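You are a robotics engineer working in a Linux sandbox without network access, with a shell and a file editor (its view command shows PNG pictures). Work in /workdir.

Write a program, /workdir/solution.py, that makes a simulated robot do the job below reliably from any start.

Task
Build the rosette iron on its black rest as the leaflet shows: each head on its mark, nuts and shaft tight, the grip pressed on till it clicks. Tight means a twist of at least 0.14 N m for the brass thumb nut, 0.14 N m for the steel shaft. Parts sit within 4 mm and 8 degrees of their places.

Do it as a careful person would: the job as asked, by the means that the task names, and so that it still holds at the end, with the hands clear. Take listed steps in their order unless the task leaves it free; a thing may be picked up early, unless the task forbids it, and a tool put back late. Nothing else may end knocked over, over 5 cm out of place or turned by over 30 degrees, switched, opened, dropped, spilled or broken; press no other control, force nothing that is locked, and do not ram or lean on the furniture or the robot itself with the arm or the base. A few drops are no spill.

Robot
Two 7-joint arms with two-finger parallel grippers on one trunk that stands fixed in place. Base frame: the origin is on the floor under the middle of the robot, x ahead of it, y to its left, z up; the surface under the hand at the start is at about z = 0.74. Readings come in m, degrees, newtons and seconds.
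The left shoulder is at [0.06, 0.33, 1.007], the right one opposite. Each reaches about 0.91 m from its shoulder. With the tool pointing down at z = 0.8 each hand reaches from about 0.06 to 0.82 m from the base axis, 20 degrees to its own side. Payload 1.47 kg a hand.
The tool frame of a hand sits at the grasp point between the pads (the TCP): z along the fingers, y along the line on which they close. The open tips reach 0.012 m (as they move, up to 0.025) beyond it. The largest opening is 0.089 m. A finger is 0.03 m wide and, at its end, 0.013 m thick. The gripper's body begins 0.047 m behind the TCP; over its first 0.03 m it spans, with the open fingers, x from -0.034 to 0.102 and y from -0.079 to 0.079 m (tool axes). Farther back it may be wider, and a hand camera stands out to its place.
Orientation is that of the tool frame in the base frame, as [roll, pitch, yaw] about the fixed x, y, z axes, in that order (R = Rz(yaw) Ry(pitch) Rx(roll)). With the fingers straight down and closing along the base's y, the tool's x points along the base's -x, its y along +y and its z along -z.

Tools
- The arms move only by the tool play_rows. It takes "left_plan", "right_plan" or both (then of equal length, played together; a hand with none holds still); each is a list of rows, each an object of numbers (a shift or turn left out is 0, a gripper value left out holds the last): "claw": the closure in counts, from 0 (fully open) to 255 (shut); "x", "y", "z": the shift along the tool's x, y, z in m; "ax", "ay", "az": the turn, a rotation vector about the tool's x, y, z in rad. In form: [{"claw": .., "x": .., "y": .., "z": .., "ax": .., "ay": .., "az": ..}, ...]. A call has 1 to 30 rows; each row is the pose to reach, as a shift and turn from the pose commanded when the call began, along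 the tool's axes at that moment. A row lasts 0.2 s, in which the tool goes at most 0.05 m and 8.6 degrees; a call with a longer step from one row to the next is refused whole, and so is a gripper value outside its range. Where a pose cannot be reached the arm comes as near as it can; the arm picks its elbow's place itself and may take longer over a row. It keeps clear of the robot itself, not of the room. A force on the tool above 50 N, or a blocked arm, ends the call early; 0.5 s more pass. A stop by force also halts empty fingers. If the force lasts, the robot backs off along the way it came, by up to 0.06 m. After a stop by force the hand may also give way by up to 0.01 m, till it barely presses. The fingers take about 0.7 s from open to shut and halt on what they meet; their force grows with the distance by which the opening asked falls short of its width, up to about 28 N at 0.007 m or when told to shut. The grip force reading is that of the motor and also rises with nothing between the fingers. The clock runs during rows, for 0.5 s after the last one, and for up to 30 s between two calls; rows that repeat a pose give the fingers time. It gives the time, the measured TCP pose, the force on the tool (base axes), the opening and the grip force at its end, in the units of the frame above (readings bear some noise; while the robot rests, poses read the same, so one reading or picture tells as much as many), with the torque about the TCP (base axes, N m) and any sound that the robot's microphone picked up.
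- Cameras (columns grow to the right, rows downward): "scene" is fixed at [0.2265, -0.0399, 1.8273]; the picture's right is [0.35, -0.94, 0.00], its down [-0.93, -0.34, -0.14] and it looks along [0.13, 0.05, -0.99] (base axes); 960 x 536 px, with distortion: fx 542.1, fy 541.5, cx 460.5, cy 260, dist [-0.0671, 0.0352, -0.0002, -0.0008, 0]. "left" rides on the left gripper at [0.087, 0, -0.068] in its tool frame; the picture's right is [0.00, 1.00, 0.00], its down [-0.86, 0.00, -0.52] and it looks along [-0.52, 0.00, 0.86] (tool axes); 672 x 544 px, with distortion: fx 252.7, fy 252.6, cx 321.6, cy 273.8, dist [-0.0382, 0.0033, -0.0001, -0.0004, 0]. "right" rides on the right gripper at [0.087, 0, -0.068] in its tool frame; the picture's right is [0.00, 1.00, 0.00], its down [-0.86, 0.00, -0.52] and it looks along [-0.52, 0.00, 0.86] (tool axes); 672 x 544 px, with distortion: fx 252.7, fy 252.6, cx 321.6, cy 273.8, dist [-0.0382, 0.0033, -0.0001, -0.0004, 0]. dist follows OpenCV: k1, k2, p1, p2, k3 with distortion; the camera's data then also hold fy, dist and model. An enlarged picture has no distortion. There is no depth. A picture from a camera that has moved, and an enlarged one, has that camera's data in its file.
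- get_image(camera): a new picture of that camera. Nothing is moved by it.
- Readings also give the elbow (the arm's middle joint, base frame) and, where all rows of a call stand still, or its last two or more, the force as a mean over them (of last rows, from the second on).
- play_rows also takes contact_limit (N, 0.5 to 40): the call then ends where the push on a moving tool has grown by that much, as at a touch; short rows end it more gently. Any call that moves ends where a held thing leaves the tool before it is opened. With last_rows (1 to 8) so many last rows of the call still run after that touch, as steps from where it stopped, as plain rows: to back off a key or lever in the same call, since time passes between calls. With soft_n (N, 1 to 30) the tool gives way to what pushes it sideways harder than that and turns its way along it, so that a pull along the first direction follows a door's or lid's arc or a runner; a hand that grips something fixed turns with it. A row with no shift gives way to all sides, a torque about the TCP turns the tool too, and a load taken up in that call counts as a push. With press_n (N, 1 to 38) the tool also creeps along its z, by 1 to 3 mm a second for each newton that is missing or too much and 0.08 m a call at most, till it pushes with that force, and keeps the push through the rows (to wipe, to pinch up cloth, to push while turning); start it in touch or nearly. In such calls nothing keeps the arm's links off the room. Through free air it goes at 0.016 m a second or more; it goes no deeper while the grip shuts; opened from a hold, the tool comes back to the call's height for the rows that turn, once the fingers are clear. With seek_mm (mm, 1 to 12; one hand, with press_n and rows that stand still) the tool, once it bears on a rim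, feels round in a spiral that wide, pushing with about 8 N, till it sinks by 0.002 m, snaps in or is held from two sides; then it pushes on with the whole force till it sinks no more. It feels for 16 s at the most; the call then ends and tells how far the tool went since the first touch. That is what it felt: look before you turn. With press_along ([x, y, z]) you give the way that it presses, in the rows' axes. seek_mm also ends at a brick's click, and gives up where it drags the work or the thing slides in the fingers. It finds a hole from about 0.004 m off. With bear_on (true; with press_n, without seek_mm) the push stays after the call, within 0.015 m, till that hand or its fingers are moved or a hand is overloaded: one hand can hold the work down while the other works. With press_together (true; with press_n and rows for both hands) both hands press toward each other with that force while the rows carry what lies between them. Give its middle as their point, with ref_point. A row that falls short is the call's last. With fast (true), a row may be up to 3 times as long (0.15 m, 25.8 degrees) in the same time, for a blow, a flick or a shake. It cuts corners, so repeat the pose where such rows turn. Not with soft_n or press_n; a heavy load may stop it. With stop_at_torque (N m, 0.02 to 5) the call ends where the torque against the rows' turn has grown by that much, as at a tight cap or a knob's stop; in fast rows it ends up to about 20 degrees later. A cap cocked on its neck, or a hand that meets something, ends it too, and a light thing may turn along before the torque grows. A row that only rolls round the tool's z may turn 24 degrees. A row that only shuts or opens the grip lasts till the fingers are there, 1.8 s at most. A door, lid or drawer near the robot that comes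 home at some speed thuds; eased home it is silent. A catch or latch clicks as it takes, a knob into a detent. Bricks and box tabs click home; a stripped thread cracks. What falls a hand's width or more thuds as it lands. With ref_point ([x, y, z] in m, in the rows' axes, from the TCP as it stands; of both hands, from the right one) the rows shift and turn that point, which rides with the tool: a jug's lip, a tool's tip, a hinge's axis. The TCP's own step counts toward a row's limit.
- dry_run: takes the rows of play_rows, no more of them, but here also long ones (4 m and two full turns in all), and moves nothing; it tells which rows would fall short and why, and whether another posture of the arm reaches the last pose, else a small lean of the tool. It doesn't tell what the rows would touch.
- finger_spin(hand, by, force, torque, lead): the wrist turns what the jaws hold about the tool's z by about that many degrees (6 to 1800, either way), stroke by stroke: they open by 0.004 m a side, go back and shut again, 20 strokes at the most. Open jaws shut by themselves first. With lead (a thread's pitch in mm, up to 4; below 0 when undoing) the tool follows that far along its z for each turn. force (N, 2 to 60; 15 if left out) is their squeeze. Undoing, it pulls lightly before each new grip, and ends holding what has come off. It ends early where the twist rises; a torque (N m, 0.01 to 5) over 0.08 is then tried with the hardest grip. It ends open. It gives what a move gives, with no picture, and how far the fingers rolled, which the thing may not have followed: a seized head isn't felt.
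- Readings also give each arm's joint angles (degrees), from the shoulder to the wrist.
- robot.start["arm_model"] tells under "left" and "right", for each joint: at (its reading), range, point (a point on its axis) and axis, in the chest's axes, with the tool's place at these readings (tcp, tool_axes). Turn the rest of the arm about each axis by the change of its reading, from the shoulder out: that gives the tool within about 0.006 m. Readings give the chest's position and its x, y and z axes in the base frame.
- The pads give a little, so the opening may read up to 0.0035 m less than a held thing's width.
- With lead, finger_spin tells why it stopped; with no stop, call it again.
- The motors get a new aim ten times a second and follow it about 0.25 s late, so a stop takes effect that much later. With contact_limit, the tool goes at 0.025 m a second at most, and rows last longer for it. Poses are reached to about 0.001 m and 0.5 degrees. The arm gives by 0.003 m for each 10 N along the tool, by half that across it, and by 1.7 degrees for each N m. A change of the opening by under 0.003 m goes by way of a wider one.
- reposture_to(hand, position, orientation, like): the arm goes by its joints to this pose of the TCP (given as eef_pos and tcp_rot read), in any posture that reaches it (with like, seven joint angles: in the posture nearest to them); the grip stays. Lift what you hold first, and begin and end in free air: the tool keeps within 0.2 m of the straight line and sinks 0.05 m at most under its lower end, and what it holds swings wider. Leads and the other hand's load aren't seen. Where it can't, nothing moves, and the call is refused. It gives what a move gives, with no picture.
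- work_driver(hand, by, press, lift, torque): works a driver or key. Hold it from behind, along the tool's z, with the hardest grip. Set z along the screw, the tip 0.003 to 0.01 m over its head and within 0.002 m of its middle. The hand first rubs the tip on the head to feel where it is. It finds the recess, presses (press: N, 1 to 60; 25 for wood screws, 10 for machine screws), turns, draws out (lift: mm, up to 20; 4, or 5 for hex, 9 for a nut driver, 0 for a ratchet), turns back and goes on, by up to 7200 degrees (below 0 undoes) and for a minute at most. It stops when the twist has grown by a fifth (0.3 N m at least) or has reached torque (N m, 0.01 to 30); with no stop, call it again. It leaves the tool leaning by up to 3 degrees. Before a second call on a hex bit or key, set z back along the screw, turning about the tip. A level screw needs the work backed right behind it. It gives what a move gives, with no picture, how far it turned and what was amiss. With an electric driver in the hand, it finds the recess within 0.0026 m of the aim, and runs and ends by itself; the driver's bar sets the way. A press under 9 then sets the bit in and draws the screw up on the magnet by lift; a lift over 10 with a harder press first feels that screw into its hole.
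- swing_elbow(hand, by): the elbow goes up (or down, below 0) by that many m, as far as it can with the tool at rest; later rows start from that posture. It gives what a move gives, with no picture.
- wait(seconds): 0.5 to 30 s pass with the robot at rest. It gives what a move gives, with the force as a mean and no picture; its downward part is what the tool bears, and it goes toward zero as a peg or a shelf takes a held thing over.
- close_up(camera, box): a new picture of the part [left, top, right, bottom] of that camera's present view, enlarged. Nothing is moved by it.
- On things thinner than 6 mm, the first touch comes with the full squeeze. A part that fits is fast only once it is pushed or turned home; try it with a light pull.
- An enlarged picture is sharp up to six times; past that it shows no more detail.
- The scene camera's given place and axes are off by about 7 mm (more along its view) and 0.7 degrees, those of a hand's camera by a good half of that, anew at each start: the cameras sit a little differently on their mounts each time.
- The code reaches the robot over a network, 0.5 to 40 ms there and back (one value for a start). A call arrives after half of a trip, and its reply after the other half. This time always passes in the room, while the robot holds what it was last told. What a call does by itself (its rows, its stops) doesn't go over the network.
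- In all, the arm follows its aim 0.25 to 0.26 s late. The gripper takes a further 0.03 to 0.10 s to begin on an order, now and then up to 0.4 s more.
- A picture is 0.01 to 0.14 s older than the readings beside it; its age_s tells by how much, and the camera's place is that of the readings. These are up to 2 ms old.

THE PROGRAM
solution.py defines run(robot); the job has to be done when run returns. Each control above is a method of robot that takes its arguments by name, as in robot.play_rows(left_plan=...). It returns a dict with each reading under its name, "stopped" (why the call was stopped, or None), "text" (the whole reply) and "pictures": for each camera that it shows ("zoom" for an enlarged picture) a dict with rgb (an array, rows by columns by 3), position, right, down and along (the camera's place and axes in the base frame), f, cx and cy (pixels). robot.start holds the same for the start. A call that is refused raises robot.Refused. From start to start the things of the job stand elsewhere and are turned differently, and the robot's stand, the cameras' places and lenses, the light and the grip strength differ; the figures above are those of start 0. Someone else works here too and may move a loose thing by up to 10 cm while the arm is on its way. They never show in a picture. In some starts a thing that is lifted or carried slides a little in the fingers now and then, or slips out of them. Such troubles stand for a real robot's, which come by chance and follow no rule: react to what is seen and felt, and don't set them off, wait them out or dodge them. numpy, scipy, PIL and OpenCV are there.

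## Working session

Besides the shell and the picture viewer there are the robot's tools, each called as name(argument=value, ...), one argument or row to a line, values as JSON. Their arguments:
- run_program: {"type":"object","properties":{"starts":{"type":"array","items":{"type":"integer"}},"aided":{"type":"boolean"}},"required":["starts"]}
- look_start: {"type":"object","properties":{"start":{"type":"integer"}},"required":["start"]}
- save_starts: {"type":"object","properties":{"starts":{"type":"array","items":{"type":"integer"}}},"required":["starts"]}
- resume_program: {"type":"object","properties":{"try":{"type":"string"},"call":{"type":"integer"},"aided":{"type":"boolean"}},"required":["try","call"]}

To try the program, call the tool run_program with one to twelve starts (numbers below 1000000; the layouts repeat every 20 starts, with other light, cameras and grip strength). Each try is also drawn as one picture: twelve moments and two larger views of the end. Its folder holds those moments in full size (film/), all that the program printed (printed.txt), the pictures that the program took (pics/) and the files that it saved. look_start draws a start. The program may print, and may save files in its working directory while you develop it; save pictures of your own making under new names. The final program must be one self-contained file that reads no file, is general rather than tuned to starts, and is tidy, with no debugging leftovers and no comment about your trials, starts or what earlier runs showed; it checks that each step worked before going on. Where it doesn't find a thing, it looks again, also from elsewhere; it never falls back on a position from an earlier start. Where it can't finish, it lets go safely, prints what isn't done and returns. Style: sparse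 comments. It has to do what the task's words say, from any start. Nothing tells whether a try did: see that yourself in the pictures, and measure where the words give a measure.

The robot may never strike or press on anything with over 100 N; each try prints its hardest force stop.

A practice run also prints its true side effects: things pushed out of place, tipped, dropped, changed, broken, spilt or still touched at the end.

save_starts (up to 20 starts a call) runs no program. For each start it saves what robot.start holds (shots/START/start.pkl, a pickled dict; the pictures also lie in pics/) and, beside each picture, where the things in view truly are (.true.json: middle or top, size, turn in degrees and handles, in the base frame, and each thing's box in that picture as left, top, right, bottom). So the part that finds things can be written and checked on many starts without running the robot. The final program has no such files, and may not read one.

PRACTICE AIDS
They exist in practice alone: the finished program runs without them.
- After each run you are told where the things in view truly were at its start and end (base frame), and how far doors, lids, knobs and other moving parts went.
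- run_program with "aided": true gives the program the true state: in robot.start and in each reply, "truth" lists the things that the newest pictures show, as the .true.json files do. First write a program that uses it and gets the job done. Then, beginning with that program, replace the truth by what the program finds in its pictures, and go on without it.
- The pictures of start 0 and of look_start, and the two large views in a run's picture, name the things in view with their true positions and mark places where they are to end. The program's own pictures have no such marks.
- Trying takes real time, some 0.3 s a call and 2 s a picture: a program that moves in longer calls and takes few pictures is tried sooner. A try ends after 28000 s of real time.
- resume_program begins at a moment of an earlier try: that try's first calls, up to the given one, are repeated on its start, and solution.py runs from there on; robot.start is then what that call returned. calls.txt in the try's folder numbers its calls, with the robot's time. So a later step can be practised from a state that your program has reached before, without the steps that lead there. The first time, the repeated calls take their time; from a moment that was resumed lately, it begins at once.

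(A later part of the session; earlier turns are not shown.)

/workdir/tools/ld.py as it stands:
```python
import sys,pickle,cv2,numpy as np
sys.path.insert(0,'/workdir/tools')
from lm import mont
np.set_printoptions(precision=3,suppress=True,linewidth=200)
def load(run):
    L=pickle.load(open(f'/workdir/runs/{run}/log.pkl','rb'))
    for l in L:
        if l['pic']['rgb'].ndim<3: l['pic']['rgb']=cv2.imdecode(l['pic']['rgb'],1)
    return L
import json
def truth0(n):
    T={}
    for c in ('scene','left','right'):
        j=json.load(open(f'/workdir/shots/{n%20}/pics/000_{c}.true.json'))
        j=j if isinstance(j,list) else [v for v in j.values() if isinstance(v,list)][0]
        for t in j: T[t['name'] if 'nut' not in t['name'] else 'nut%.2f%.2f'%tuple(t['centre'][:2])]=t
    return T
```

```bash
cd /workdir; cat src/f_cell.py src/g_hands.py
```

```text
# ---------------------------------------------------------------- looking round

# how many, least match; in mm: height of the pinch, reach of the tips beyond it, opening before, width;
# in degrees: the tilt from which it drops back onto its foot, and its tilt when it lies
Part = namedtuple('Part', 'count least pinch depth opening width stands lies')
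PARTS = {'cross': Part(1, 0.35, 11, 4.7, 40, 20, 35, 150),
         **{kind: Part(1, 0.38, 32, 12, 36, 12, 33, 117) for kind in HEADS},
         'guard': Part(1, 0.36, 5, 3.3, 76, 56, 50, 90), 'grip': Part(1, 0.29, 58, 18, 48, 27, 5, 87),
         'shaft': Part(1, 0.32, 47, 9.3, 36, 13, 7, 95), 'nut': Part(4, 0.26, 6, 4, 36, 21, 50, 90)}


class Cell:
    """The two arms, and what they have seen of the bench."""

    def __init__(self, robot):
        self.robot = robot
        self.arms = [Arm(robot, hand) for hand in ('left', 'right')]
        self.bench = None

    def set_up(self):
        for arm in self.arms:
            arm.reposture(pointing_down([0.44, arm.pose.p[1] + 0.08 * arm.side, 1.04], 90 * arm.side))
        self.bench = Bench(self.spot_rest())
        for arm, away in zip(self.arms, (0.34, -0.48)):
            arm.home = pointing_down([0.42, self.bench.rest.p[1] + away, 1.04], 0)
            arm.wall = self.bench.high[1] - 5 * MM
        for arm in self.arms[::-1]:
            self.take_turn(arm)
            self.set_camera(arm)
            self.survey(arm)
        self.bench.rest = self.arms[0].rest

    def spot_rest(self):
        for shift in (0, -0.06, 0.12):
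            for arm in self.arms:
                arm.move(Pose(arm.aim.p + [shift, 0, 0], arm.aim.R))
                rest = find_rest(arm.look(arm.aim.out(lattice(np.eye(3), 300, 300, 0, step=0.3) + [-0.1, 0, 0.3])))
                if rest is not None:
                    return rest
        raise Trouble('the rest was not found')

    def set_camera(self, arm):
        rest, views = self.bench.rest, []
        yaw = arm.bearing(rest.p)
        corners = rest.out(lattice(np.eye(3), 80, 80, 0, step=0.08))
        for swing, lean, ahead, aside, height in ((-80, 0, 0, 0, 0.13), (-40, 0, 0, 0.1, 0.2), (0, 0, -0.07, 0, 0.26),
                                                  (0, 22, -0.03, 0, 0.17), (40, 0, 0, -0.1, 0.2), (80, 0, 0, 0, 0.13)):
            tool = pointing_down(rest.p + height * UP, yaw - swing * arm.side, lean)
            tool = Pose(tool.out([ahead, -aside * arm.side, 0]), tool.R)
            while arm.spare_reach(tool) < 0.02:
                tool.p -= 0.01 * unit((tool.p - arm.shoulder) * [1, 1, 0])
            self.travel(arm, tool, gap=0.088)
            views.append(arm.look(corners))
        arm.mount, arm.rest, _ = calibrate(views)

    def survey(self, arm, shift=0.0, yaw=-80):
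        for dx, dy in ((0, 0.09), (0.2, 0.09), (0.2, 0.33), (0, 0.33)):
            place = self.bench.rest.p + [dx - 0.04 + shift, (dy + shift) * arm.side, 0]
            self.take_stock(self.look_over(arm, place, 0.35, yaw * arm.side))

    def take_turn(self, arm):
        """Gets the other arm out of the way."""
        other = self.arms[arm is self.arms[0]]
        if np.linalg.norm(other.aim.p - other.home.p) > 0.01:
            self.travel(other, other.home)

    def lifted(self, arm, pose, z):
        pose = pose.raised(max(z - pose.p[2], 0))
        for _ in range(12):
            if arm.spare_reach(pose) < 0.008:
                pose.p -= 0.004 * unit((pose.p - arm.shoulder) * [1, 1, 0])
        return pose

    def travel(self, arm, goal, gap=None):
        """Up, across and down; by the joints where the elbow would not follow."""
        drop, radius = 0.025, 0.06
        if arm.load:
            drop = max(drop, *((tool.p - (tool * arm.load.pose).out(arm.load.shape.cloud))[:, 2].max()
                               for tool in (arm.aim, goal)))
        z = self.bench.headroom(arm.aim.p, goal.p, drop, radius)
        way = [self.lifted(arm, pose, z) for pose in (arm.aim, goal) if pose.p[2] < z - MM] + [goal]
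        if not arm.follows(arm.path(way)):
            if arm.aim.p[2] < z + 0.04:
                arm.move(self.lifted(arm, arm.aim, z + 0.045), settle=0)
            arm.reposture(self.lifted(arm, goal, z + 0.045))
            way = [goal]
        arm.move(*way, gap=gap)

    def choose(self, arm, options, hull, without=None, make=lambda tool: tool):
        """The best of (cost, tool pose, or what make turns into one) that is in reach and has room."""
        crowding, best = self.bench.crowding(hull, without), (100, None)
        for cost, option in sorted(options, key=lambda option: option[0]):
            if cost >= best[0]:
                break
            tool = make(option)
            if tool is not None and abs(arm.twist(tool)) < 155 and arm.spare_reach(tool) > 0.008:
                cost += abs(arm.twist(tool)) / 100 + abs(arm.twist(tool) - arm.twist(arm.aim)) / 80 + crowding(tool)
                if cost < best[0] and arm.posture(tool) is not None:
                    best = cost, tool
        if best[1] is None:
            raise Trouble(f'the {arm.hand} hand has no room or reach there')
        return best[1]

    def look_over(self, arm, place, distance, yaw):
        """A wide picture from above, with the hand near this yaw."""
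        back = Pose(np.array([0.17 * distance, 0, -distance]) - arm.camera.p)
        options = [(abs(swing) / 20 + abs(lean) / 3, pointing_down(place, yaw + swing, lean) * back)
                   for swing, lean in product(range(-180, 180, 20), (0, 12, 24, -12))]
        options = [(cost + 80 * max(0.3 - distances([tool.p], [arm.shoulder])[0, 0], 0), tool) for cost, tool in options]
        tool = self.choose(arm, options, hand_hull(0.089, 0.02))
        self.travel(arm, tool)
        return arm.look((tool * back.inverse()).out(lattice(np.diag([0.8, 1, 1]), 100, 100, 0, step=0.1) * distance / 0.21))

    def take_stock(self, view):
        """Brings the list of loose parts up to date with a picture."""
        bench = self.bench
        search = Search(view, bench.low, bench.high)
        bench.note_ground(search)
        for thing in [t for t in bench.loose if view.sees(t.bounds(4 * MM)).all()]:
            pose = fit([view], thing.shape, thing.pose, (2, 2, 0.7, 1.5, 1.5, 3))[0]
            thing.pose, thing.score = pose, search.belief(thing.kind, pose)
            if thing.score < 1:
                bench.loose.remove(thing)
        for kind in PARTS:
            if sum(thing.kind == kind for thing in bench.built.values()) < PARTS[kind].count:
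                for guess in search.guesses(kind, 2 + 2 * (kind in ('shaft', 'grip')) + 4 * (kind == 'nut')):
                    self.consider(search, Thing(kind, guess))

    def consider(self, search, thing):
        rivals = [other for other in self.bench.loose if other.covers(thing.middle, 4 * MM)]
        if self.bench.on_rest(thing.middle) or any(r.score > 1.25 or r.kind == thing.kind for r in rivals):
            return
        starts = scan([search.view], thing.shape, [thing.pose], lattice(np.eye(3), 6, 6, 0), 2)
        thing.pose = best_fit([search.view], thing.shape, starts, (6, 6, 3, 5, 5, 6), keep=1)[0]
        thing.score = search.belief(thing.kind, thing.pose)
        if search.view.sees(thing.bounds(0)).mean() > 0.9 and thing.score > max([1] + [r.score for r in rivals]):
            self.bench.loose = [other for other in self.bench.loose if other not in rivals] + [thing]

    def candidates(self, kind):
        """The loose parts of this kind; it looks again if it knows of none."""
        for shift, yaw in ((0.0, 80), (0.06, 0), (-0.03, -60), (None, None)):
            for arm in self.arms[::1 if kind in HEADS else -1]:
                found = [thing for thing in self.bench.loose if thing.kind == kind]
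                if found:
                    return found
                if shift is not None:
                    self.take_turn(arm)
                    self.survey(arm, shift, yaw)
        raise Trouble(f'the {kind} was not found')


# ---------------------------------------------------------------- handling parts

def grasp(kind, yaw, lean=0, shift=0, lift=0):
    """The tool's pose in the frame of the part that it is to hold."""
    part = PARTS[kind]
    back = (part.depth - lift) * MM - finger_tip(part.width * MM)
    return pointing_down(UP * part.pinch * MM, yaw, lean) * Pose([shift * MM, 0, back])


def levelled(pose):
    return upright(pose.p, pose.yaw)


def askew(hold):
    return 180 - hold.tilt


class Handler(Cell):
    def fetch(self, kind, seat):
        """Takes a part of this kind so that it can be brought to the seat; stands it up or nearer first."""
        for _ in range(6):
            arm, thing = min(product(self.arms, self.candidates(kind)), key=lambda pair: self.effort(*pair, seat))
            self.take_turn(arm)
            self.pick(arm, thing, seat)
            if askew(arm.load.pose) < 28 and self.spare(arm, seat.p) > 0:
                with suppress(Trouble):
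                    self.placing(arm, seat)
                    return arm
            self.set_down(arm, seat)
        raise Trouble(f'the {kind} could not be taken upright')

    def spare(self, arm, place):
        """The arm's reach to spare over a place, less a safe distance from the other hand."""
        other = self.arms[arm is self.arms[0]]
        reach = arm.spare_reach(pointing_down([*place[:2], place[2] + 0.12], 0))
        return min(reach - 0.015, arm.side * (place[1] - other.home.p[1]) - 0.27)

    def effort(self, arm, thing, seat):
        here, there = self.spare(arm, thing.pose.p), self.spare(arm, seat.p)
        parked = np.linalg.norm(arm.aim.p - arm.home.p) < 0.01
        return (2 * (here < 0) - 20 * min(here, 0) + (there < 0) - 3 * min(here, there, 0.08) + 0.1 * parked
                + thing.pose.tilt / 100 + 1.5 * thing.failures.count(arm.hand) - 0.5 * min(thing.score, 1.5))

    def plan_grasp(self, arm, thing, seat, leeway=0.0):
        """The grasp with room for the fingers that is most nearly square to the part."""
        kind, part, pose = thing.kind, PARTS[thing.kind], thing.pose.raised(leeway)
        uphill = np.arctan2(pose.R[2, 1], pose.R[2, 0]) / DEG
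        yaws = np.arange(0, 360, 90 if kind == 'cross' else 15) if abs(pose.tilt - 90) > 74 else [uphill, uphill + 180]
        hull = hand_hull(part.opening * MM, part.width * MM)
        floor = thing.lowest + leeway + MM
        zs = np.arange(part.pinch - 12, part.pinch + 12, 0.5) * MM
        band = np.outer(zs[np.interp(zs, *thing.shape.profile.T, left=0, right=0) > (part.width / 2 - 0.4) * MM], UP)
        options = []
        for yaw, lean in product(yaws, range(-180, 180, 6)):
            tool = pose * grasp(kind, yaw, lean)
            if tool.tilt > 117:
                cost = (abs(lean) - max(pose.tilt - 62, 0)) / 2 + (180 - tool.tilt) ** 2 / 220 + 8 * (lean != 0)
                cost += 25 * sum(abs(wrap(split_turn(tool.R)[0] - hit, 180)) < 25 for hit in thing.blocked)
                if thing.shape.period == 360 and pose.tilt < 30:
                    cost += 40 * (abs(arm.twist(seat * grasp(kind, yaw))) > 140)
                options += [(cost + abs(shift) + 12 * lift, (yaw, lean, shift, lift * part.depth))
                            for shift, lift in product((0, -4, 4, -7, 7, -10, 10), (0, 0.2, 0.4, 0.6, 0.8))]

        def make(option):
            hand = grasp(kind, *option)
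            tool, (x, _, z) = pose * hand, hand.into(band).T
            covered = (np.abs(x) < 13.5 * MM) & (z < finger_tip(part.width * MM) - 3 * MM)
            if covered.sum() > 5 and tool.out(hull[hull[:, 2] > 0.015])[:, 2].min() > floor:
                cloud = hand.into(thing.shape.cloud)
                if not any(inside_hand(cloud, gap * MM).any() for gap in (part.width + 3, part.opening)):
                    return tool
            return None
        return self.choose(arm, options, hull, thing, make)

    def short_of(self, tool, thing):
        """The pose from which the fingers go in."""
        top = max(thing.pose.out(thing.shape.cloud)[:, 2].max() + 0.01, BENCH + 0.05)
        lowest = tool.out([[-0.015, 0, 0.025], [0.015, 0, 0.025]])[:, 2].min()
        return tool * Pose([0, 0, (top - lowest) / tool.R[2, 2]])

    def measure(self, views, thing):
        """Fits a loose part to two views; a nut may lean or stand on edge."""
        shape = thing.shape
        starts = [thing.pose] + scan(views, shape, [thing.pose], lattice(np.eye(3), 3, 3, 5), 2)
        pose, score = best_fit(views, shape, starts, (4, 4, 4, 6, 6, 6), keep=2)
        if thing.kind == 'nut' and score < 0.4:
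            tipped = [turn(np.r_[polar(tilt * DEG, way * DEG), 0]) for tilt in (25, 45, 90) for way in range(0, 360, 30)]
            tipped = [Pose([*thing.middle[:2], BENCH + 0.012], R) * Pose([0, 0, -0.006]) for R in tipped]
            starts = scan(views, shape, tipped, lattice(np.eye(3), 6, 6, 6, step=1.5 * MM), 8)
            other, other_score = best_fit(views, shape, starts, (4, 4, 4, 12, 12, 12))
            if other_score > score + 0.03:
                pose, score = other, other_score
        flat = pose.tilt < (6 if thing.kind == 'nut' else 2)
        if flat:
            pose, score = fit(views, shape, levelled(pose), (2, 2, 2, 0.01, 0.01, 3), blurs=(0.5, 0.35, 0.22))
        return pose, score

    def pick(self, arm, thing, seat):
        part = PARTS[thing.kind]
        thing.failures.append(arm.hand)
        tool = self.plan_grasp(arm, thing, seat, 0.005)
        wide = self.look_over(arm, thing.middle, 0.27, split_turn(tool.R)[0])
        self.take_stock(wide)
        if thing not in self.bench.loose:
            raise Trouble(f'the {thing.kind} is not where it was')
        self.travel(arm, self.short_of(self.plan_grasp(arm, thing, seat, 0.005), thing), gap=part.opening * MM)
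        pose, score = self.measure([wide, arm.look(thing.bounds(0.01))], thing)
        if score < 0.85 * part.least:
            self.bench.loose.remove(thing)
            self.take_stock(self.look_over(arm, thing.middle, 0.33, split_turn(arm.aim.R)[0]))
            raise Trouble(f'the {thing.kind} is not where it was')
        thing.pose = pose
        tool = self.plan_grasp(arm, thing, seat)
        above = self.short_of(tool, thing)
        if np.linalg.norm(turn_of(above.R @ arm.aim.R.T)) > 20 * DEG:
            self.travel(arm, above)
        else:
            arm.move(above, settle=1)
        if arm.touch(tool, 4, 4 * MM):
            if np.linalg.norm(arm.pose.p - tool.p) > 2 * MM:
                thing.blocked.append(split_turn(tool.R)[0])
                arm.move(above, step=0.02)
                raise Trouble(f'the fingers met something beside the {thing.kind}')
            arm.move(arm.aim.raised(1.5 * MM), settle=0)
        arm.grip()
        if abs(arm.gap - part.width * MM) > 3.5 * MM:
            thing.blocked.append(split_turn(tool.R)[0])
            arm.grip(part.opening * MM)
            arm.move(above, step=0.02)
            raise Trouble(f'the fingers missed the {thing.kind}')
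        hold = arm.pose.inverse() * thing.pose
        hold = Pose(hold.p, turn(np.cross(hold.R[:, 2], unit(hold.R[:, 2] * [1, 0, 1]))) @ hold.R)
        hold.p[1] = arm.jaws[1]
        self.bench.loose.remove(thing)
        arm.load = Thing(thing.kind, hold)

    def placing(self, arm, seat):
        """The seat, turned by the part's symmetry to suit the wrist."""
        hold, width = arm.load.pose, PARTS[arm.load.kind].width * MM
        options = [(0, seat.spun(yaw) * hold.inverse()) for yaw in range(0, 360, arm.load.shape.period or 15)]
        return self.choose(arm, options, hand_hull(width + 0.012, width)) * hold

    def present(self, arm, seat, height, around):
        """Brings the load over its seat and takes a picture of both."""
        tool = (seat * arm.load.pose.inverse()).raised(height)
        if distances([tool.p], [arm.aim.p])[0, 0] < 0.01 and np.linalg.norm(turn_of(tool.R @ arm.aim.R.T)) < 20 * DEG:
            arm.move(tool)
        else:
            self.travel(arm, tool)
        held = Thing(arm.load.kind, arm.pose * arm.load.pose)
        view = arm.look(np.vstack([held.bounds(8 * MM), around]))
        self.check_hold(arm, view)
        return view

    def check_hold(self, arm, view):
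        """Finds how the load lies in the fingers; it may have slid and swung about the pads."""
        load, axes = arm.load, view.tool.R
        pose, score = fit([view], load.shape, view.tool * load.pose, (0.8, 0.5, 0.4, 0.5, 0.7, 2), axes)
        pinch = Pose(load.pose.out(UP * PARTS[load.kind].pinch * MM))
        swung = [view.tool * pinch * Pose([0, 0, 0], turn([0, pitch * DEG, 0])) * pinch.inverse() * load.pose
                 for pitch in range(-24, 25, 4)]
        starts = scan([view], load.shape, swung, lattice(axes, 5, 0, 7) + 4 * MM * axes[:, 2], 5)
        slid, slid_score = best_fit([view], load.shape, starts, (3, 0.5, 3, 0.5, 4, 2), axes)
        if slid_score > 1.15 * score + 0.02:
            pose, score = slid, slid_score
        load.pose, load.score = view.tool.inverse() * pose, score
        if score < 0.6 * PARTS[load.kind].least:
            raise Trouble(f'the {load.kind} does not lie in the fingers as it was taken')
        arm.jaws[1] += 0.5 * (load.pose.out(UP * PARTS[load.kind].pinch * MM)[1] - arm.jaws[1])

    def insert(self, arm, seat, entry, home, nudges):
        """Lowers the load, which first meets its mate entry above the seat; tells whether it got within home."""
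        hold = arm.load.pose
        for nudge in nudges:
            tool = Pose(seat.p + [*nudge, 0], seat.R) * hold.inverse()
            arm.move(tool.raised(entry + 3 * MM), step=0.02, settle=1)
            for limit in (3, 4, 5):
                arm.touch(tool.raised(home[0] - MM), limit, 2 * MM)
                height = (arm.pose * hold).p[2] - seat.p[2]
                if height < home[1] or arm.reading('wrist_force')[2] > 2 and height > entry - 2.5 * MM:
                    break
            if home[0] < height < home[1]:
                return True
        arm.move(tool.raised(entry + 0.01), step=0.02, settle=0)
        return False

    def release(self, arm):
        """Lets go and rises clear of the part."""
        thing = Thing(arm.load.kind, arm.pose * arm.load.pose)
        arm.grip(PARTS[thing.kind].width * MM + 0.012)
        arm.load = None
        self.withdraw(arm, thing)
        return thing

    def withdraw(self, arm, thing):
        arm.move(self.short_of(arm.aim, thing) * Pose([0, 0, -0.015]), step=0.025)

    def set_down(self, arm, seat):
        """Puts the load on a free place, upright if it can, else so that the next grasp can stand it up."""
        load, part = arm.load, PARTS[arm.load.kind]
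        takers = [other for other in self.arms if self.spare(other, seat.p) > 0]

        def allowed(place):
            far = distances([place], [arm.shoulder])[0, 0] > 0.36
            return far and self.spare(arm, place) > 0.01 and any(self.spare(other, place) > 0.01 for other in takers)

        spots = self.bench.free_spots(arm.aim.p, load.shape.reach, allowed)
        hull = hand_hull(part.width * MM + 0.012, part.width * MM)
        square = np.arctan2(load.pose.R[0, 2], -load.pose.R[2, 2]) / DEG
        options = []
        for lean in wrap(square + np.arange(0, 360, 5)):
            tool = pointing_down([0, 0, 0], 0, lean)
            held = Thing(load.kind, tool * load.pose)
            drop = max(held.lowest - tool.out(hull[hull[:, 2] > 0.015])[:, 2].min() + MM, 0)
            tilt = held.pose.tilt
            cost = tilt / 3 if tilt < part.stands else 35 + abs(tilt - part.lies) * (1 if tilt < 120 else 0.6)
            if abs(lean) < 72:
                tool.p -= [*held.middle[:2], held.lowest - drop]
                for (k, spot), swing in product(enumerate(spots), range(-150, 151, 30)):
                    away = 0 if tilt < part.stands else abs(wrap(swing + 180 * (held.pose.R[0, 2] > 0))) / 10
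                    options.append((cost + drop / MM + k / 2 + away + lean ** 2 / 500, (spot, swing, tool)))
        tool = self.choose(arm, options, hull, make=lambda o: upright(o[0], arm.bearing(o[0]) + o[1]) * o[2])
        self.travel(arm, tool.raised(0.02))
        arm.touch(tool.raised(-0.008), 3, 2 * MM)
        thing = self.release(arm)
        if thing.pose.tilt < 8:
            thing.pose = levelled(thing.pose)
            self.bench.loose.append(thing)
        else:
            self.look_for(arm, thing.kind, thing.middle)

    def look_for(self, arm, kind, place):
        self.take_stock(self.look_over(arm, [*place[:2], BENCH], 0.33, split_turn(arm.aim.R)[0]))
```

```bash
cd /workdir; cat src/h_job.py src/z_dev.py exp/x2.py; cat tools/build.sh tools/sub.py tools/tr.sh tools/ev.sh tools/scr.py tools/lv.py tools/t_plan.py
```

```text
# ---------------------------------------------------------------- the leaflet's steps

SHOULDER, CROSS_TOP, HUB_TOP, GUARD_SEAT, GRIP_SEAT = 0.046, 0.004, 0.018, 0.048, 0.059
NUDGES = [np.zeros((1, 2)), np.vstack([[0, 0], polar(1.3 * MM, np.arange(0, 360, 90) * DEG)]),
          polar(2.2 * MM, np.arange(30, 360, 60) * DEG)]

# in mm: pitch, height of the finger tips over the seat
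Thread = namedtuple('Thread', 'pitch tips')
THREADS = {'nut': Thread(1.0, 3.5), 'shaft': Thread(1.25, 41.7)}


class Job(Handler):
    PUSH, SNUG, TIGHT = 8, 0.1, 0.2

    def __init__(self, robot):
        super().__init__(robot)
        self.done = set()

    def locate(self, view, name, spread=(1, 1, 0.2, 0.2, 0.2, 2)):
        """Refreshes the pose of a part that is already built in."""
        thing = self.bench.built[name]
        pose, score = fit([view], thing.shape, thing.pose, spread, blurs=(1.0, 0.6, 0.35, 0.22))
        if score > 0.6 * PARTS[thing.kind].least:
            thing.pose = pose
        return thing.pose

    def bring(self, kind, seat_for, mates, entry, home):
        """Fetches a part and lowers it onto its mates; the hand still holds it."""
        arm = self.fetch(kind, seat_for(self.arms[0]))
        for nudges in NUDGES:
            seat = self.placing(arm, seat_for(arm))
            things = [self.bench.built[name] for name in mates] or [Thing(kind, seat)]
            view = self.present(arm, seat, entry + 0.028, np.vstack([thing.bounds(0) for thing in things]))
            for name in mates:
                self.locate(view, name)
            seat = self.placing(arm, seat_for(arm))
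            if self.insert(arm, seat, entry, np.array(home) * MM, nudges):
                return arm, seat
        raise Trouble(f'the {kind} did not go home')

    def seat_head(self, kind):
        arm, seat = self.bring(kind, lambda arm: arm.rest * SEATS[kind], [], 4 * MM, (-3, 1.8))
        head = self.release(arm)
        view = arm.look(head.bounds(5 * MM))
        head.pose, score = fit([view], head.shape, head.pose, (1.5, 1.5, 0.7, 2, 2, 4))
        off = seat.inverse() * head.pose
        if score < 0.3 or np.linalg.norm(off.p) > 1.8 * MM or off.tilt > 2.5 or abs(off.yaw) > 3:
            self.bench.loose.append(head)
            raise Trouble(f'the {kind} head is not on its mark')
        head.pose = upright([*head.pose.p[:2], seat.p[2]], head.pose.yaw)
        self.bench.built[kind] = head

    def cross_seat(self, _=None):
        studs = np.array([self.bench.built[kind].pose.p for kind in HEADS])
        spokes = studs - studs.mean(0)
        yaw = np.angle(((spokes[:, 0] + 1j * spokes[:, 1]) ** 4).sum() * -1) / 4 / DEG
        return upright([*studs.mean(0)[:2], POCKETS + SHOULDER], yaw)

    def lay_cross(self):
        arm, seat = self.bring('cross', self.cross_seat, HEADS, 20 * MM, (-3, 2))
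        cross = self.bench.built['cross'] = self.release(arm)
        cross.pose = seat
        self.locate(arm.look(cross.bounds(5 * MM)), 'cross')

    def nut_seat(self, head):
        return upright([*self.bench.built[head].pose.p[:2], POCKETS + SHOULDER + CROSS_TOP])

    def hub_seat(self, _=None):
        return upright([*self.bench.built['cross'].pose.p[:2], POCKETS + SHOULDER + HUB_TOP])

    def screw_nut(self, head):
        arm, seat = self.bring('nut', lambda _: self.nut_seat(head), [head], 16 * MM, (3, 9))
        self.screw(arm, seat, f'{head} nut')
        self.locate(arm.look(self.bench.built[head].bounds(5 * MM)), head, (1, 1, 0.2, 0.2, 0.2, 8))

    def screw_shaft(self):
        arm, seat = self.bring('shaft', self.hub_seat, ['cross'], 12 * MM, (3, 9))
        self.screw(arm, seat, 'shaft')
        self.locate(arm.look(self.bench.built['shaft'].bounds(5 * MM)), 'shaft')

    def screw(self, arm, seat, name):
        """Runs the part down stroke by stroke, at one height, and pulls it tight."""
        kind = arm.load.kind
        thread, width = THREADS[kind], PARTS[kind].width * MM
        thing = self.bench.built[name] = Thing(kind, arm.pose * arm.load.pose)
        centre = seat.p + UP * (thread.tips * MM + finger_tip(width))
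        arm.grip(width + 0.009)
        arm.load = None
        level = pointing_down(centre, split_turn(arm.aim.R)[0]) * Pose(-arm.jaws)
        arm.move(level.raised(2 * MM), level, step=0.006)
        push, snug = GIVE * self.PUSH, False
        for _ in range(14):
            arm.roll(arm.jaws, [0, 0, 0], width + 0.009, arm.twist(arm.aim) - 150, 24)
            arm.refine_aim()
            lead = thread.pitch * MM * 300 / 360
            snug = arm.roll(arm.jaws, arm.aim.into(centre) - arm.jaws, 0, 300, 24, push, lead, stop_at_torque=self.SNUG)
            self.let_up(arm, centre, 0 if snug else push, width)
            if snug:
                break
        for _ in range(2):
            arm.roll(arm.jaws, [0, 0, 0], width + 0.009, min(arm.twist(arm.aim) + 60, -20), 24)
            arm.refine_aim()
            tight = arm.roll(arm.jaws, arm.aim.into(centre) - arm.jaws, 0, 48, 3, push, stop_at_torque=self.TIGHT)
            self.let_up(arm, centre, 0 if tight else push, width)
        thing.pose = seat
        self.withdraw(arm, thing)

    def let_up(self, arm, centre, push, width):
        rise = arm.aim.into(centre)[2]
        arm.play([{'z': -push}, {'z': -push, 'claw': claw_for(width + 0.009)}, {'z': rise}])
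        arm.aim = arm.aim * Pose(rise * UP)

    def shaft_seat(self, height):
        shaft = self.bench.built['shaft'].pose
        return upright([*shaft.out(0.1 * UP)[:2], self.hub_seat().p[2] + height])

    def slide_guard(self):
        arm, _ = self.bring('guard', lambda _: self.shaft_seat(GUARD_SEAT), ['shaft'], 47 * MM, (-3, 2))
        self.bench.built['guard'] = self.release(arm)

    def press_grip(self):
        arm, seat = self.bring('grip', lambda _: self.shaft_seat(GRIP_SEAT), ['shaft'], 43 * MM, (-3, 20))
        tool = seat * arm.load.pose.inverse()
        for force in (12, 18):
            arm.touch(Pose([*arm.aim.p[:2], tool.p[2] - 8 * MM], arm.aim.R), force, MM)
            if 'snap' in arm.reply['text']:
                break
        grip = self.bench.built['grip'] = self.release(arm)
        arm.look(grip.bounds(0.03))

    def steps(self):
        studs = sorted(HEADS, key=lambda kind: self.spare(self.arms[1], (self.bench.rest * SEATS[kind]).p))
        return ([(f'the {kind} head', self.seat_head, kind) for kind in HEADS] + [('the cross', self.lay_cross)]
                + [(f'the nut on the {kind} head', self.screw_nut, kind) for kind in studs]
                + [('the shaft', self.screw_shaft), ('the guard', self.slide_guard), ('the grip', self.press_grip)])

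    def recover(self):
        for arm in self.arms:
            if arm.load and arm.gap > 3 * MM:
                self.set_down(arm, self.bench.rest)
            elif arm.load:
                kind, arm.load = arm.load.kind, None
                self.look_for(arm, kind, arm.pose.p)

    def persist(self, name, step, *arguments):
        for _ in range(4):
            try:
                self.recover()
                step(*arguments)
                return True
            except (Trouble, self.robot.Refused) as trouble:
                print(f'{name}: {trouble}')
        return False

    def build(self):
        self.set_up()
        steps = self.steps()
        while steps and self.persist(*steps[0]):
            steps.pop(0)
        self.recover()
        for arm in self.arms:
            self.travel(arm, arm.home)
        print('Not done: ' + ', '.join(step[0] for step in steps) if steps else 'The iron is built.')


def run(robot):
    Job(robot).build()


# ================= development only
import pickle, time, traceback, sys
np.set_printoptions(precision=2, suppress=True, linewidth=200)
class Halt(BaseException): pass
class Dev:
    cap = 950; out = None; views = []; t = 0; truth = []; n = 0
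def say(*a):
    if Dev.out is None: Dev.out = open('trace.txt', 'w')
    print(f'[{Dev.n} {Dev.t:.0f}]', *a, file=Dev.out, flush=True)
def ps(p): return f'{np.round(p.p * 1000, 1)} yaw {p.yaw:.1f} tilt {p.tilt:.1f}'
class Spy:
    def __init__(s, robot): s.r = robot; s.start = robot.start; s.Refused = robot.Refused
    def __getattr__(s, name):
        def f(**kw):
            try: r = getattr(s.r, name)(**kw)
            except s.Refused as e: say('REFUSED', name, str(e)[:300]); raise
            Dev.n += 1; Dev.t = r.get('t', Dev.t)
            if Dev.t > Dev.cap: raise Halt
            if 'truth' in r and r['truth']: Dev.truth = r['truth']
            h = kw.get('hand') or ('left' if 'left_plan' in kw else 'right' if 'right_plan' in kw else None)
            extra = ' | '.join(x for x in r['text'].split('\n') if not x.startswith(('t:', 'left_', 'right_', 'chest', 'left joints', 'right joints', 'stops so', 'truth')))
            if h and name != 'dry_run':
                o = {k: v for k, v in kw.items() if not k.endswith('_plan') and k not in ('hand', 'like', 'position', 'orientation', 'ref_point')}
                say('    ', h[0], name, len(kw.get(h + '_plan', [])), o or '', np.round(np.array(r[h + '_eef_pos']) * 1000, 1), r[h + '_tcp_rot'], 'F', r[h + '_wrist_force'], 'Mz', r[h + '_moment'][2], 'gap', r[h + '_finger_gap'], 'q', np.round(r[h + '_joint angles']).astype(int).tolist(), extra[:330].replace('the force on the tool changed by as much as was asked', 'TOUCH').replace('; the commanded pose now lies on the row\'s line, as far along as the tool', ''))
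            return r
        return f
def hook(cls, name, after=None, before=None):
    old = getattr(cls, name) if isinstance(cls, type) else cls[name]
    def new(*a, **k):
        if before: before(*a, **k)
        r = old(*a, **k)
        if after: after(r, *a, **k)
        return r
    if isinstance(cls, type): setattr(cls, name, new)
    else: cls[name] = new
def truth_of(kind, pose):
    c = pose.out([0, 0, SHAPES[kind].height / 2]); T = [t for t in Dev.truth if kind in t['name']]
    if not T: return ''
    t = min(T, key=lambda t: np.linalg.norm(c - t['centre']))
    return f"ERR {np.round((c - t['centre']) * 1000, 1)} tyaw {wrap(t['yaw'] + 90 - pose.yaw, SHAPES[kind].period or 1e-9):.1f} ttilt {t['tilt']}"
def note_view(v, arm, points):
    v.n = Dev.n
    fr = sys._getframe(2)
    Dev.views.append(dict(n=Dev.n, hand=arm.hand, tag=fr.f_code.co_name, pic={k: x for k, x in v.picture.items() if k != 'rgb'}, tool=(v.tool.p, v.tool.R), gap=v.gap, mount=arm.mount, gain=arm.gain,
        load=arm.load and (arm.load.kind, arm.load.pose.p, arm.load.pose.R), truth=Dev.truth, built={k: (t.kind, t.pose.p, t.pose.R) for k, t in (JOB[0].bench.built if JOB[0].bench else {}).items()},
        loose=[(t.kind, t.pose.p, t.pose.R, t.score) for t in (JOB[0].bench.loose if JOB[0].bench else [])], rest=arm.rest and (arm.rest.p, arm.rest.R)))
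    say('  look', arm.hand, fr.f_code.co_name, 'f', v.f)
    pickle.dump(Dev.views, open('views.pkl', 'wb'))
JOB = []
hook(Arm, 'look', note_view)
hook(Job, '__init__', lambda r, s, robot: JOB.append(s))
hook(globals(), 'calibrate', lambda r, v: say('CAL', r[0][:3] * 1e3, r[0][3:] / DEG, ps(r[1]), 'rms', round(r[2] * 1e3, 3)))
hook(Cell, 'take_stock', lambda r, s, v: say('  stock', ', '.join(f'{t.kind} {t.pose.p[0]:.3f} {t.pose.p[1]:.3f} {t.score:.2f}' for t in s.bench.loose)))
hook(Handler, 'measure', lambda r, s, v, t: say('  measure', t.kind, ps(r[0]), f'score {r[1]:.2f}', truth_of(t.kind, r[0])))
hook(Handler, 'check_hold', lambda r, s, arm, v: say('  hold', arm.load.kind, ps(arm.load.pose), f'score {arm.load.score:.2f}', truth_of(arm.load.kind, v.tool * arm.load.pose)), lambda s, arm, v: say('  prior', ps(arm.load.pose)))
hook(Handler, 'insert', lambda r, s, arm, seat, *a: say('  inserted', r, 'off', ps(seat.inverse() * arm.pose * arm.load.pose)), lambda s, arm, seat, *a: say('  insert at', ps(seat)))
hook(Job, 'locate', lambda r, s, v, name, *a: say('  locate', name, ps(r), f'score {match(v, s.bench.built[name].shape, r):.2f}', truth_of(s.bench.built[name].kind, r)))
hook(Job, 'persist', lambda r, s, name, *a: (say('DONE' if r else 'FAILED', name, f'cpu {time.process_time():.0f}'), __builtins__['print'](f'{Dev.t:.0f}', 'ok' if r else 'FAILED', name) if not r else None), lambda s, name, *a: say('STEP', name))
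hook(Trouble, '__init__', lambda r, s, *a: say('TROUBLE', *a))
_run = run
def run(robot):
    try:
        _run(Spy(robot))
    except Halt:
        print('halted')
    except BaseException:
        say(traceback.format_exc()); raise
    finally:
        print('t', Dev.t, 'calls', Dev.n, 'cpu', round(time.process_time()))

# experiment: push and pivot while screwing
def peek(arm, p, tag):
    arm.look(np.array([*p[:2], 0.79]) + lattice(np.eye(3), 30, 30, 0, step=0.03))
    near = [t for t in Dev.truth if np.hypot(*(np.array(t['centre'][:2]) - p[:2])) < 0.015 or 'cross' in t['name']]
    say('PEEK', tag, [(t['name'].split()[-2][:5] + t['name'].split()[-1][:3], t['centre'], t['yaw'], t['tilt']) for t in near])
K = dict(n=0, k=0)
_roll = Arm.roll
def roll(self, pivot, *a, **k):
    try:
        return _roll(self, pivot, *a, **k)
    except self.robot.Refused:
        if not np.any(pivot): raise
        return _roll(self, np.zeros(3), *a, **k)
Arm.roll = roll
def pre(self, arm, seat, name):
    h = int(self.robot.start['right_eef_pos'][0] * 1e4) + K['n']; K['n'] += 1; K['k'] = 0; K['name'] = name
    self.PUSH = (3, 6, 9, 12)[h % 4] if name != 'shaft' else (2, 5, 8)[h % 3]
    self.SNUG = 0.1 if name != 'shaft' else 0.09
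    say('SCREW', name, 'push', self.PUSH, 'jaws', arm.jaws * 1e3); peek(arm, seat.p, 'start')
def post(r, self, arm, seat, name):
    peek(arm, seat.p, 'end')
hook(Job, 'screw', post, pre)
def after_stroke(r, self, arm, centre, push, width):
    K['k'] += 1
    if push == 0 or K['k'] % 3 == 0 or K['k'] > 8: peek(arm, centre, f"{K['k']} {'stop' if push == 0 else ''}")
hook(Job, 'let_up', after_stroke)
#!/bin/bash
# usage: build.sh [final | extra files]
cd /workdir
if [ "$1" = final ]; then cat src/[a-y]_*.py > solution.py; else cat src/[a-y]_*.py src/z_dev.py "$@" > solution.py; fi
python3 -c "
import runpy; runpy.run_path('/workdir/solution.py')" && wc -l solution.py
def sub(f,a,b,n=1):
    f='/workdir/src/'+f
    s=open(f).read(); assert s.count(a)==n,(f,a,s.count(a)); open(f,'w').write(s.replace(a,b))
def between(f,a,b,new):
    f='/workdir/src/'+f
    s=open(f).read(); i=s.index(a); j=s.index(b,i) if b else len(s); open(f,'w').write(s[:i]+new+s[j:])
#!/bin/bash
# tr.sh run from to [width]
awk -v a=$2 -v b=$3 '{n=substr($1,2)+0; if(n>=a&&n<=b)print}' /workdir/runs/$1/trace.txt | grep -v "  look \(left\|right\)" | sed 's/; the commanded pose is now the measured one//; s/play_rows//; s/contact_limit/cl/; s/stopped in row/stop/; s/(left hand)//; s/(right hand)//; s/   */ /g' | cut -c1-${4:-210}
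#!/bin/bash
# ev.sh run from to : events only
/workdir/tools/tr.sh $1 $2 $3 400 | grep -v "^\[[0-9 ]*\] [lr] " | grep -v " prior \| stock \|insert at" | cut -c1-${4:-170}
import re,sys,glob
import numpy as np
rows=[]
for f in sorted(glob.glob(f'/workdir/runs/{sys.argv[1]}_*/trace.txt')):
    cur=None
    for l in open(f):
        m=re.search(r'SCREW (.*) push (\S+) jaws \[.*?\s+(\S+)\s+\S+\s*\](.*)',l)
        if m: cur=dict(run=f.split('/')[-2][9:],name=m[1],push=float(m[2]),dy=float(m[3]),yaw=[],st=[],x=m[4].strip()); rows.append(cur); continue
        if cur is None: continue
        m=re.search(r'PEEK (.*?) (\[.*)',l)
        if m:
            T=eval(m[2]); h=[t for t in T if t[0].endswith('hea')]
            if cur['name']=='shaft': h=[t for t in T if t[0].endswith('cro')]
            n=[t for t in T if t[0].endswith('nut' if cur['name']!='shaft' else 'sha')]
            if h: cur['yaw'].append((m[1],h[0][2],n[0][2] if n else 0))
            if m[1]=='end': cur=None
            continue
        m=re.search(r"\s([lr]) play_rows (\d+) \{.*'stop_at_torque': ([\d.]+).*?\} \[(.*?)\] .* F \[(.*?)\] Mz (\S+) gap (\S+)(.*)",l)
        if m:
            s=re.search(r'stopped in row (\d+)',m[8]); F=eval(m[5]); cur['hand']=m[1]
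            cur['st'].append((float(m[3]),int(s[1]) if s else 0,float(m[6]),F[2],np.hypot(*F[:2])))
w=lambda a:int((a+180)%360-180)
for r in sorted(rows,key=lambda r:(r['name']=='shaft',r['push'])):
    y0=r['yaw'][0][1]
    print(r['run'],r['name'][:5].ljust(5),r.get('hand'),'P',int(r['push']),'dy%5.1f'%r['dy'],r['x'],'| head',' '.join(f"{t.replace('stop','s').replace(' ','')}:{w(y-y0)}" for t,y,n in r['yaw'][1:-1]),'| Fz',' '.join(f'{s[3]:.0f}' for s in r['st'][:-3]),'| Fl %.1f'%np.mean([s[4] for s in r['st'][:-3]] or [0]),'|',' '.join(f'{s[1]}:{s[2]:.2f}/{s[3]:.0f}' for s in r['st'][-3:]))
import sys; sys.path.insert(0,'/workdir/tools')
from dv import *
import pickle,glob
from PIL import Image
def views(run,tags=None,ns=None):
    r='/workdir/runs/'+run
    V=pickle.load(open(r+'/views.pkl','rb')); P=sorted(glob.glob(r+'/pics/*zoom.png'),key=lambda f:int(f.split('/')[-1].split('_')[0]))
    for v,f in zip(V,P):
        if (tags is None or v['tag'] in tags) and (ns is None or v['n'] in ns):
            pic=dict(v['pic'],rgb=np.array(Image.open(f).convert('RGB')))
            w=View(pic,v['mount'],v['gain'],Pose(*v['tool']),v['gap']); w.d=v; w.file=f
            yield w
def save(ims,cols,name='/workdir/v/m.png',sc=1):
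    H=max(i.shape[0] for i in ims);W=max(i.shape[1] for i in ims); rows=-(-len(ims)//cols)
    M=np.zeros((rows*H,cols*W,3),np.uint8)
    for k,im in enumerate(ims): M[k//cols*H:k//cols*H+im.shape[0],k%cols*W:k%cols*W+im.shape[1]]=im
    if sc!=1: M=cv2.resize(M,None,fx=sc,fy=sc,interpolation=cv2.INTER_AREA)
    Image.fromarray(M).save(name)
import sys,time; sys.path.insert(0,'/workdir/tools')
from dv import *
import pickle
class R: pass
def job_for(n):
    r=R(); r.start=pickle.load(open(f'/workdir/shots/{n}/start.pkl','rb')); j=Job(r); T=truth0(n)
    rest=([t for k,t in T.items() if 'rest' in k]+[dict(centre=[0.45,0.09])])[0]
    j.bench=Bench(upright([*rest['centre'][:2],POCKETS],0))
    for arm,away in zip(j.arms,(0.34,-0.48)):
        arm.home=pointing_down([0.42,j.bench.rest.p[1]+away,1.04],0); arm.wall=j.bench.high[1]-5*MM; arm.aim=arm.home; arm.rest=j.bench.rest
    for k,t in T.items():
        kind=kind_of(k)
        if kind: j.bench.loose.append(Thing(kind,upright([*t['centre'][:2],max(t['foot_top_z'][0],0.74)],t['yaw']+90)))
    j.bench.ground['wood'][:]=1
    return j
if __name__=='__main__':
  for n in range(20):
    j=job_for(n); out=[]; t0=time.time()
    for th in j.bench.loose:
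        seat=j.bench.rest*SEATS[th.kind] if th.kind in HEADS else j.bench.rest.raised(0.06)
        arm=min(j.arms,key=lambda a:j.effort(a,th,seat))
        try:
            tool=j.plan_grasp(arm,th,seat); h=tool.inverse()*th.pose
            if askew(h)>1 or j.spare(arm,seat.p)<0: out.append(f'{th.kind}{th.pose.p[:2]} {arm.hand[0]} lean {askew(h):.0f} hold {h.p*1e3} there {j.spare(arm,seat.p):.2f}')
        except Trouble as e: out.append(f'{th.kind}{th.pose.p[:2]} {arm.hand[0]} FAIL')
    print(n,len(j.bench.loose),f'{time.time()-t0:.1f}s',out)
```

```bash
cd /workdir; for s in 40 41 43 44 46 47 48 50 53 54 58 59; do echo "== $s"; grep -E "TROUBLE|FAILED|REFUSED" runs/014_start$s/trace.txt | cut -c1-150 | head -12; done; cat tools/dv.py; ls runs/014_start40
```

```text
== 40
[134 237] TROUBLE the left hand has no room or reach there
== 41
[119 170] TROUBLE the star head is not on its mark
[133 188] TROUBLE the star head is not on its mark
== 43
[94 144] TROUBLE the left arm did not get through: stopped in row 12 (left hand): the held thing left the tool; the commanded pose is now the measured
[165 258] TROUBLE the star was not found
[236 376] TROUBLE the star was not found
[311 492] TROUBLE the star was not found
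[311 492] FAILED the star head cpu 116
== 44
[130 202] TROUBLE the nut is not where it was
[184 317] TROUBLE the nut is not where it was
[299 558] TROUBLE the right arm did not get through: it fell short
[306 572] TROUBLE the right hand has no room or reach there
== 46
[453 858] TROUBLE the grip was not found
== 47
[82 129] TROUBLE the star is not where it was
[97 152] TROUBLE the star head is not on its mark
[111 170] TROUBLE the star head is not on its mark
[288 494] TROUBLE the right hand has no room or reach there
== 48
[143 232] TROUBLE the left hand has no room or reach there
[337 621] TROUBLE the right hand has no room or reach there
[337 621] TROUBLE the right hand has no room or reach there
[337 621] TROUBLE the right hand has no room or reach there
[337 621] TROUBLE the right hand has no room or reach there
[337 621] FAILED the nut on the heart head cpu 77
== 50
== 53
[58 92] TROUBLE the flower does not lie in the fingers as it was taken
[65 103] TROUBLE the flower is not where it was
[115 176] TROUBLE the heart is not where it was
[216 359] TROUBLE the right hand has no room or reach there
[348 633] TROUBLE the right hand has no room or reach there
== 54
[168 248] TROUBLE the left hand has no room or reach there
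[181 269] TROUBLE the nut is not where it was
[313 512] TROUBLE the right hand has no room or reach there
[388 653] TROUBLE the right hand has no room or reach there
[388 653] TROUBLE the right hand has no room or reach there
[388 653] TROUBLE the right hand has no room or reach there
[390 672] TROUBLE the left hand has no room or reach there
[390 672] FAILED the nut on the heart head cpu 76
== 58
[206 335] TROUBLE the nut is not where it was
== 59
[113 184] TROUBLE the right arm did not get through: stopped in row 7 (right hand): the held thing left the tool; the commanded pose is now the measur
[148 250] TROUBLE the left arm did not get through: stopped in row 8 (left hand): the held thing left the tool; the commanded pose is now the measured
[158 266] TROUBLE the left arm did not get through: stopped in row 10 (left hand): the held thing left the tool; the commanded pose is now the measure
[351 669] TROUBLE the right arm did not get through: stopped in row 15 (right hand): the force on the tool passed its limit at 50 N (the readings are 
[352 671] TROUBLE the right arm did not get through: stopped in row 7 (right hand): the held thing left the tool; the commanded pose is now the measur
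[415 754] TROUBLE the nut did not go home
[505 948] TROUBLE the right arm did not get through: stopped in row 7 (right hand): the held thing left the tool; the commanded pose is now the measur
import sys; sys.path.insert(0,'/workdir/tools')
from ld import *
import glob
for f in sorted(glob.glob('/workdir/src/[a-y]_*.py')): exec(compile(open(f).read(),f,'exec'))
def overlay(view,items,sc=1,crop=None):
    im=cv2.resize(view.picture['rgb'],None,fx=sc,fy=sc,interpolation=cv2.INTER_CUBIC).copy()
    for shape,pose in items:
        P,N,S=edge_profiles(view,shape,pose,np.linspace(-1,1,5)*0.3e-3)
        for uv,s in zip((view.project(P)+0.5)*sc-0.5,S.max(1) if len(P) else []):
            cv2.circle(im,tuple(np.round(uv*16).astype(int)),14,(0,255,255) if s>0.3 else (255,0,255),-1,cv2.LINE_AA,4)
    if crop:
        shape,pose=items[0]; u,v=(view.project(pose.out([0,0,shape.height/3]))*sc).astype(int); c=crop//2
        im=cv2.copyMakeBorder(im,c*2,c*2,c*2,c*2,0); u=int(np.clip(u,-c,672*sc+c-1)); v=int(np.clip(v,-c,544*sc+c-1)); im=im[v+c:v+3*c,u+c:u+3*c]
    return im
def kind_of(n):
    for k in list(HEADS)+['cross','nut','shaft','guard','grip']:
        if k in n: return k
calls.txt
film
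film.png
pics
printed.txt
solution.py
trace.txt
views.pkl
```

```bash
cd /workdir; tools/ev.sh 014_start48 300 337 200; echo; tools/tr.sh 014_start48 330 337 200;  echo; tools/ev.sh 014_start41 105 150; echo; tools/ev.sh 014_start47 72 125
```

```text
[309 564] PEEK 3 [('wheelhea', [0.49, 0.101, 0.782], -137.0, 0), ('steelcro', [0.449, 0.14, 0.81], 91.0, 0), ('thumbnut', [0.49, 0.101, 0.808], 2.0, 0)]
[319 590] PEEK 6 [('wheelhea', [0.49, 0.101, 0.782], -138.0, 0), ('steelcro', [0.449, 0.14, 0.81], 91.0, 0), ('thumbnut', [0.49, 0.101, 0.806], -166.0, 0)]
[326 607] PEEK 8 stop [('wheelhea', [0.49, 0.101, 0.782], -139.0, 0), ('steelcro', [0.45, 0.14, 0.81], 91.0, 0), ('thumbnut', [0.49, 0.101, 0.805], 163.0, 0)]
[330 614] PEEK 9 stop [('wheelhea', [0.489, 0.1, 0.782], -140.0, 0), ('steelcro', [0.449, 0.14, 0.81], 90.0, 0), ('thumbnut', [0.49, 0.1, 0.805], 156.0, 0)]
[334 620] PEEK 10 stop [('wheelhea', [0.49, 0.1, 0.782], -140.0, 0), ('steelcro', [0.449, 0.14, 0.81], 90.0, 0), ('thumbnut', [0.49, 0.1, 0.805], 156.0, 0)]
[336 621] PEEK end [('wheelhea', [0.49, 0.1, 0.782], -140.0, 0), ('steelcro', [0.449, 0.14, 0.81], 90.0, 0), ('thumbnut', [0.49, 0.1, 0.805], 156.0, 0)]
[337 621] locate wheel [489.6 100.5 748.8] yaw -50.1 tilt 0.0 score 0.48 ERR [-0.4 0.5 -0.2] tyaw 0.1 ttilt 0
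[337 621] DONE the nut on the wheel head cpu 59
[337 621] STEP the nut on the heart head
[337 621] TROUBLE the right hand has no room or reach there
[337 621] TROUBLE the right hand has no room or reach there
[337 621] TROUBLE the right hand has no room or reach there
[337 621] TROUBLE the right hand has no room or reach there
[337 621] FAILED the nut on the heart head cpu 77

[330 614] PEEK 9 stop [('wheelhea', [0.489, 0.1, 0.782], -140.0, 0), ('steelcro', [0.449, 0.14, 0.81], 90.0, 0), ('thumbnut', [0.49, 0.1, 0.805], 156.0, 0)]
[331 615] r 3 [489.7 101.3 827.2] [-180.0, -0.2, 102.3] F [0.2, 0.1, -0.5] Mz -0.02 gap 0.0296 q [32, 36, 17, 91, -12, 54, -50] 
[332 618] r 19 {'stop_at_torque': 0.2} [489.5 101. 826.1] [180.0, -0.4, 82.1] F [0.4, 0.4, 0.3] Mz -0.02 gap 0.0202 q [34, 36, 13, 92, -9, 53, -31] stop 11 : the torque grew by the amount asked
[333 620] r 3 [489.8 100.9 827. ] [180.0, -0.4, 82.1] F [0.2, 0.6, -0.5] Mz -0.01 gap 0.0296 q [34, 36, 13, 92, -9, 53, -31] 
[334 620] PEEK 10 stop [('wheelhea', [0.49, 0.1, 0.782], -140.0, 0), ('steelcro', [0.449, 0.14, 0.81], 90.0, 0), ('thumbnut', [0.49, 0.1, 0.805], 156.0, 0)]
[335 621] r 4 [490.8 101.3 860.9] [180.0, -0.4, 82.1] F [0.7, -0.3, 0.1] Mz -0.04 gap 0.0296 q [34, 33, 14, 90, -9, 58, -32] 
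[336 621] PEEK end [('wheelhea', [0.49, 0.1, 0.782], -140.0, 0), ('steelcro', [0.449, 0.14, 0.81], 90.0, 0), ('thumbnut', [0.49, 0.1, 0.805], 156.0, 0)]
[337 621] locate wheel [489.6 100.5 748.8] yaw -50.1 tilt 0.0 score 0.48 ERR [-0.4 0.5 -0.2] tyaw 0.1 ttilt 0
[337 621] DONE the nut on the wheel head cpu 59
[337 621] STEP the nut on the heart head
[337 621] TROUBLE the right hand has no room or reach there
[337 621] TROUBLE the right hand has no room or reach there
[337 621] TROUBLE the right hand has no room or reach there
[337 621] TROUBLE the right hand has no room or reach there
[337 621] FAILED the nut on the heart head cpu 77

[105 155] hold star [-0.9 -0.3 44.8] yaw -90.2 tilt 179.9 score 0.50 ERR [-1.2 1. -0.5] tyaw 0.1 ttilt 0
[110 162] inserted False off [ 1.6 2.7 14.8] yaw 0.1 tilt 0.2
[113 164] hold star [-1.3 -0.2 45. ] yaw -90.7 tilt 179.2 score 0.48 ERR [-1.3 1.2 -0.3] tyaw 0.6 ttilt 1
[116 168] inserted True off [-0.9 -0.9 -0.3] yaw 0.1 tilt 0.2
[119 170] TROUBLE the star head is not on its mark
[123 176] measure star [458.2 178.1 748.4] yaw 72.1 tilt 0.0 score 0.62 ERR [-1.8 2.1 -0.6] tyaw -0.1 ttilt 0
[128 183] hold star [ 2.2 -0.3 43.7] yaw -91.5 tilt 179.1 score 0.48 ERR [-2.4 1.6 -0.7] tyaw 0.3 ttilt 0
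[130 186] inserted True off [-0.9 -0.4 -1. ] yaw 0.3 tilt 0.3
[133 188] TROUBLE the star head is not on its mark
[138 195] measure star [458.3 178.1 748.4] yaw 72.4 tilt 0.0 score 0.62 ERR [-1.7 2.1 -0.6] tyaw -0.4 ttilt 0
[143 202] hold star [-0.1 -0.3 43.3] yaw -90.2 tilt 179.4 score 0.45 ERR [-1.3 1.2 -0.3] tyaw 0.4 ttilt 0
[145 205] inserted True off [ 1. -0.7 -0.6] yaw 0.1 tilt 0.0
[148 208] DONE the star head cpu 31
[148 208] STEP the heart head

[72 116] inserted True off [ 0.2 -0.4 1.4] yaw -0.2 tilt 0.1
[75 118] DONE the wheel head cpu 22
[75 118] STEP the star head
[79 125] measure star [531.7 386.4 741. ] yaw 35.4 tilt 0.0 score 0.00 ERR [-63.3 40.4 1. ] tyaw -1.4 ttilt 0
[82 129] TROUBLE the star is not where it was
[86 135] measure star [593. 346.5 739.1] yaw 34.1 tilt 0.0 score 0.59 ERR [-2. 0.5 -0.9] tyaw -0.1 ttilt 0
[92 146] hold star [-0.1 -0.2 45.4] yaw -44.9 tilt 179.8 score 0.46 ERR [-0.7 1.6 -0.7] tyaw -0.0 ttilt 0
[94 149] inserted True off [-0.4 -1. -0.6] yaw 0.1 tilt 0.2
[97 152] TROUBLE the star head is not on its mark
[101 157] measure star [459.1 27.7 749. ] yaw 0.2 tilt 0.0 score 0.63 ERR [-0.9 1.7 -0. ] tyaw -0.2 ttilt 0
[106 164] hold star [-1.1 -0.3 45.2] yaw -45.9 tilt 179.7 score 0.49 ERR [-1.4 2.1 -0.7] tyaw -0.1 ttilt 1
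[108 167] inserted True off [ 0. -1.1 -0.4] yaw -0.3 tilt 0.1
[111 170] TROUBLE the star head is not on its mark
[115 175] measure star [459.1 27.9 748.8] yaw -0.2 tilt 0.0 score 0.62 ERR [-0.9 1.9 -0.2] tyaw 0.2 ttilt 0
[120 182] hold star [ 0.2 -0.3 44.7] yaw -45.6 tilt 179.7 score 0.49 ERR [-0.4 1.2 -0.4] tyaw -0.3 ttilt 0
[122 185] inserted True off [ 0.5 -0.2 -0.5] yaw -0.1 tilt 0.2
[125 188] DONE the star head cpu 34
[125 188] STEP the heart head
```

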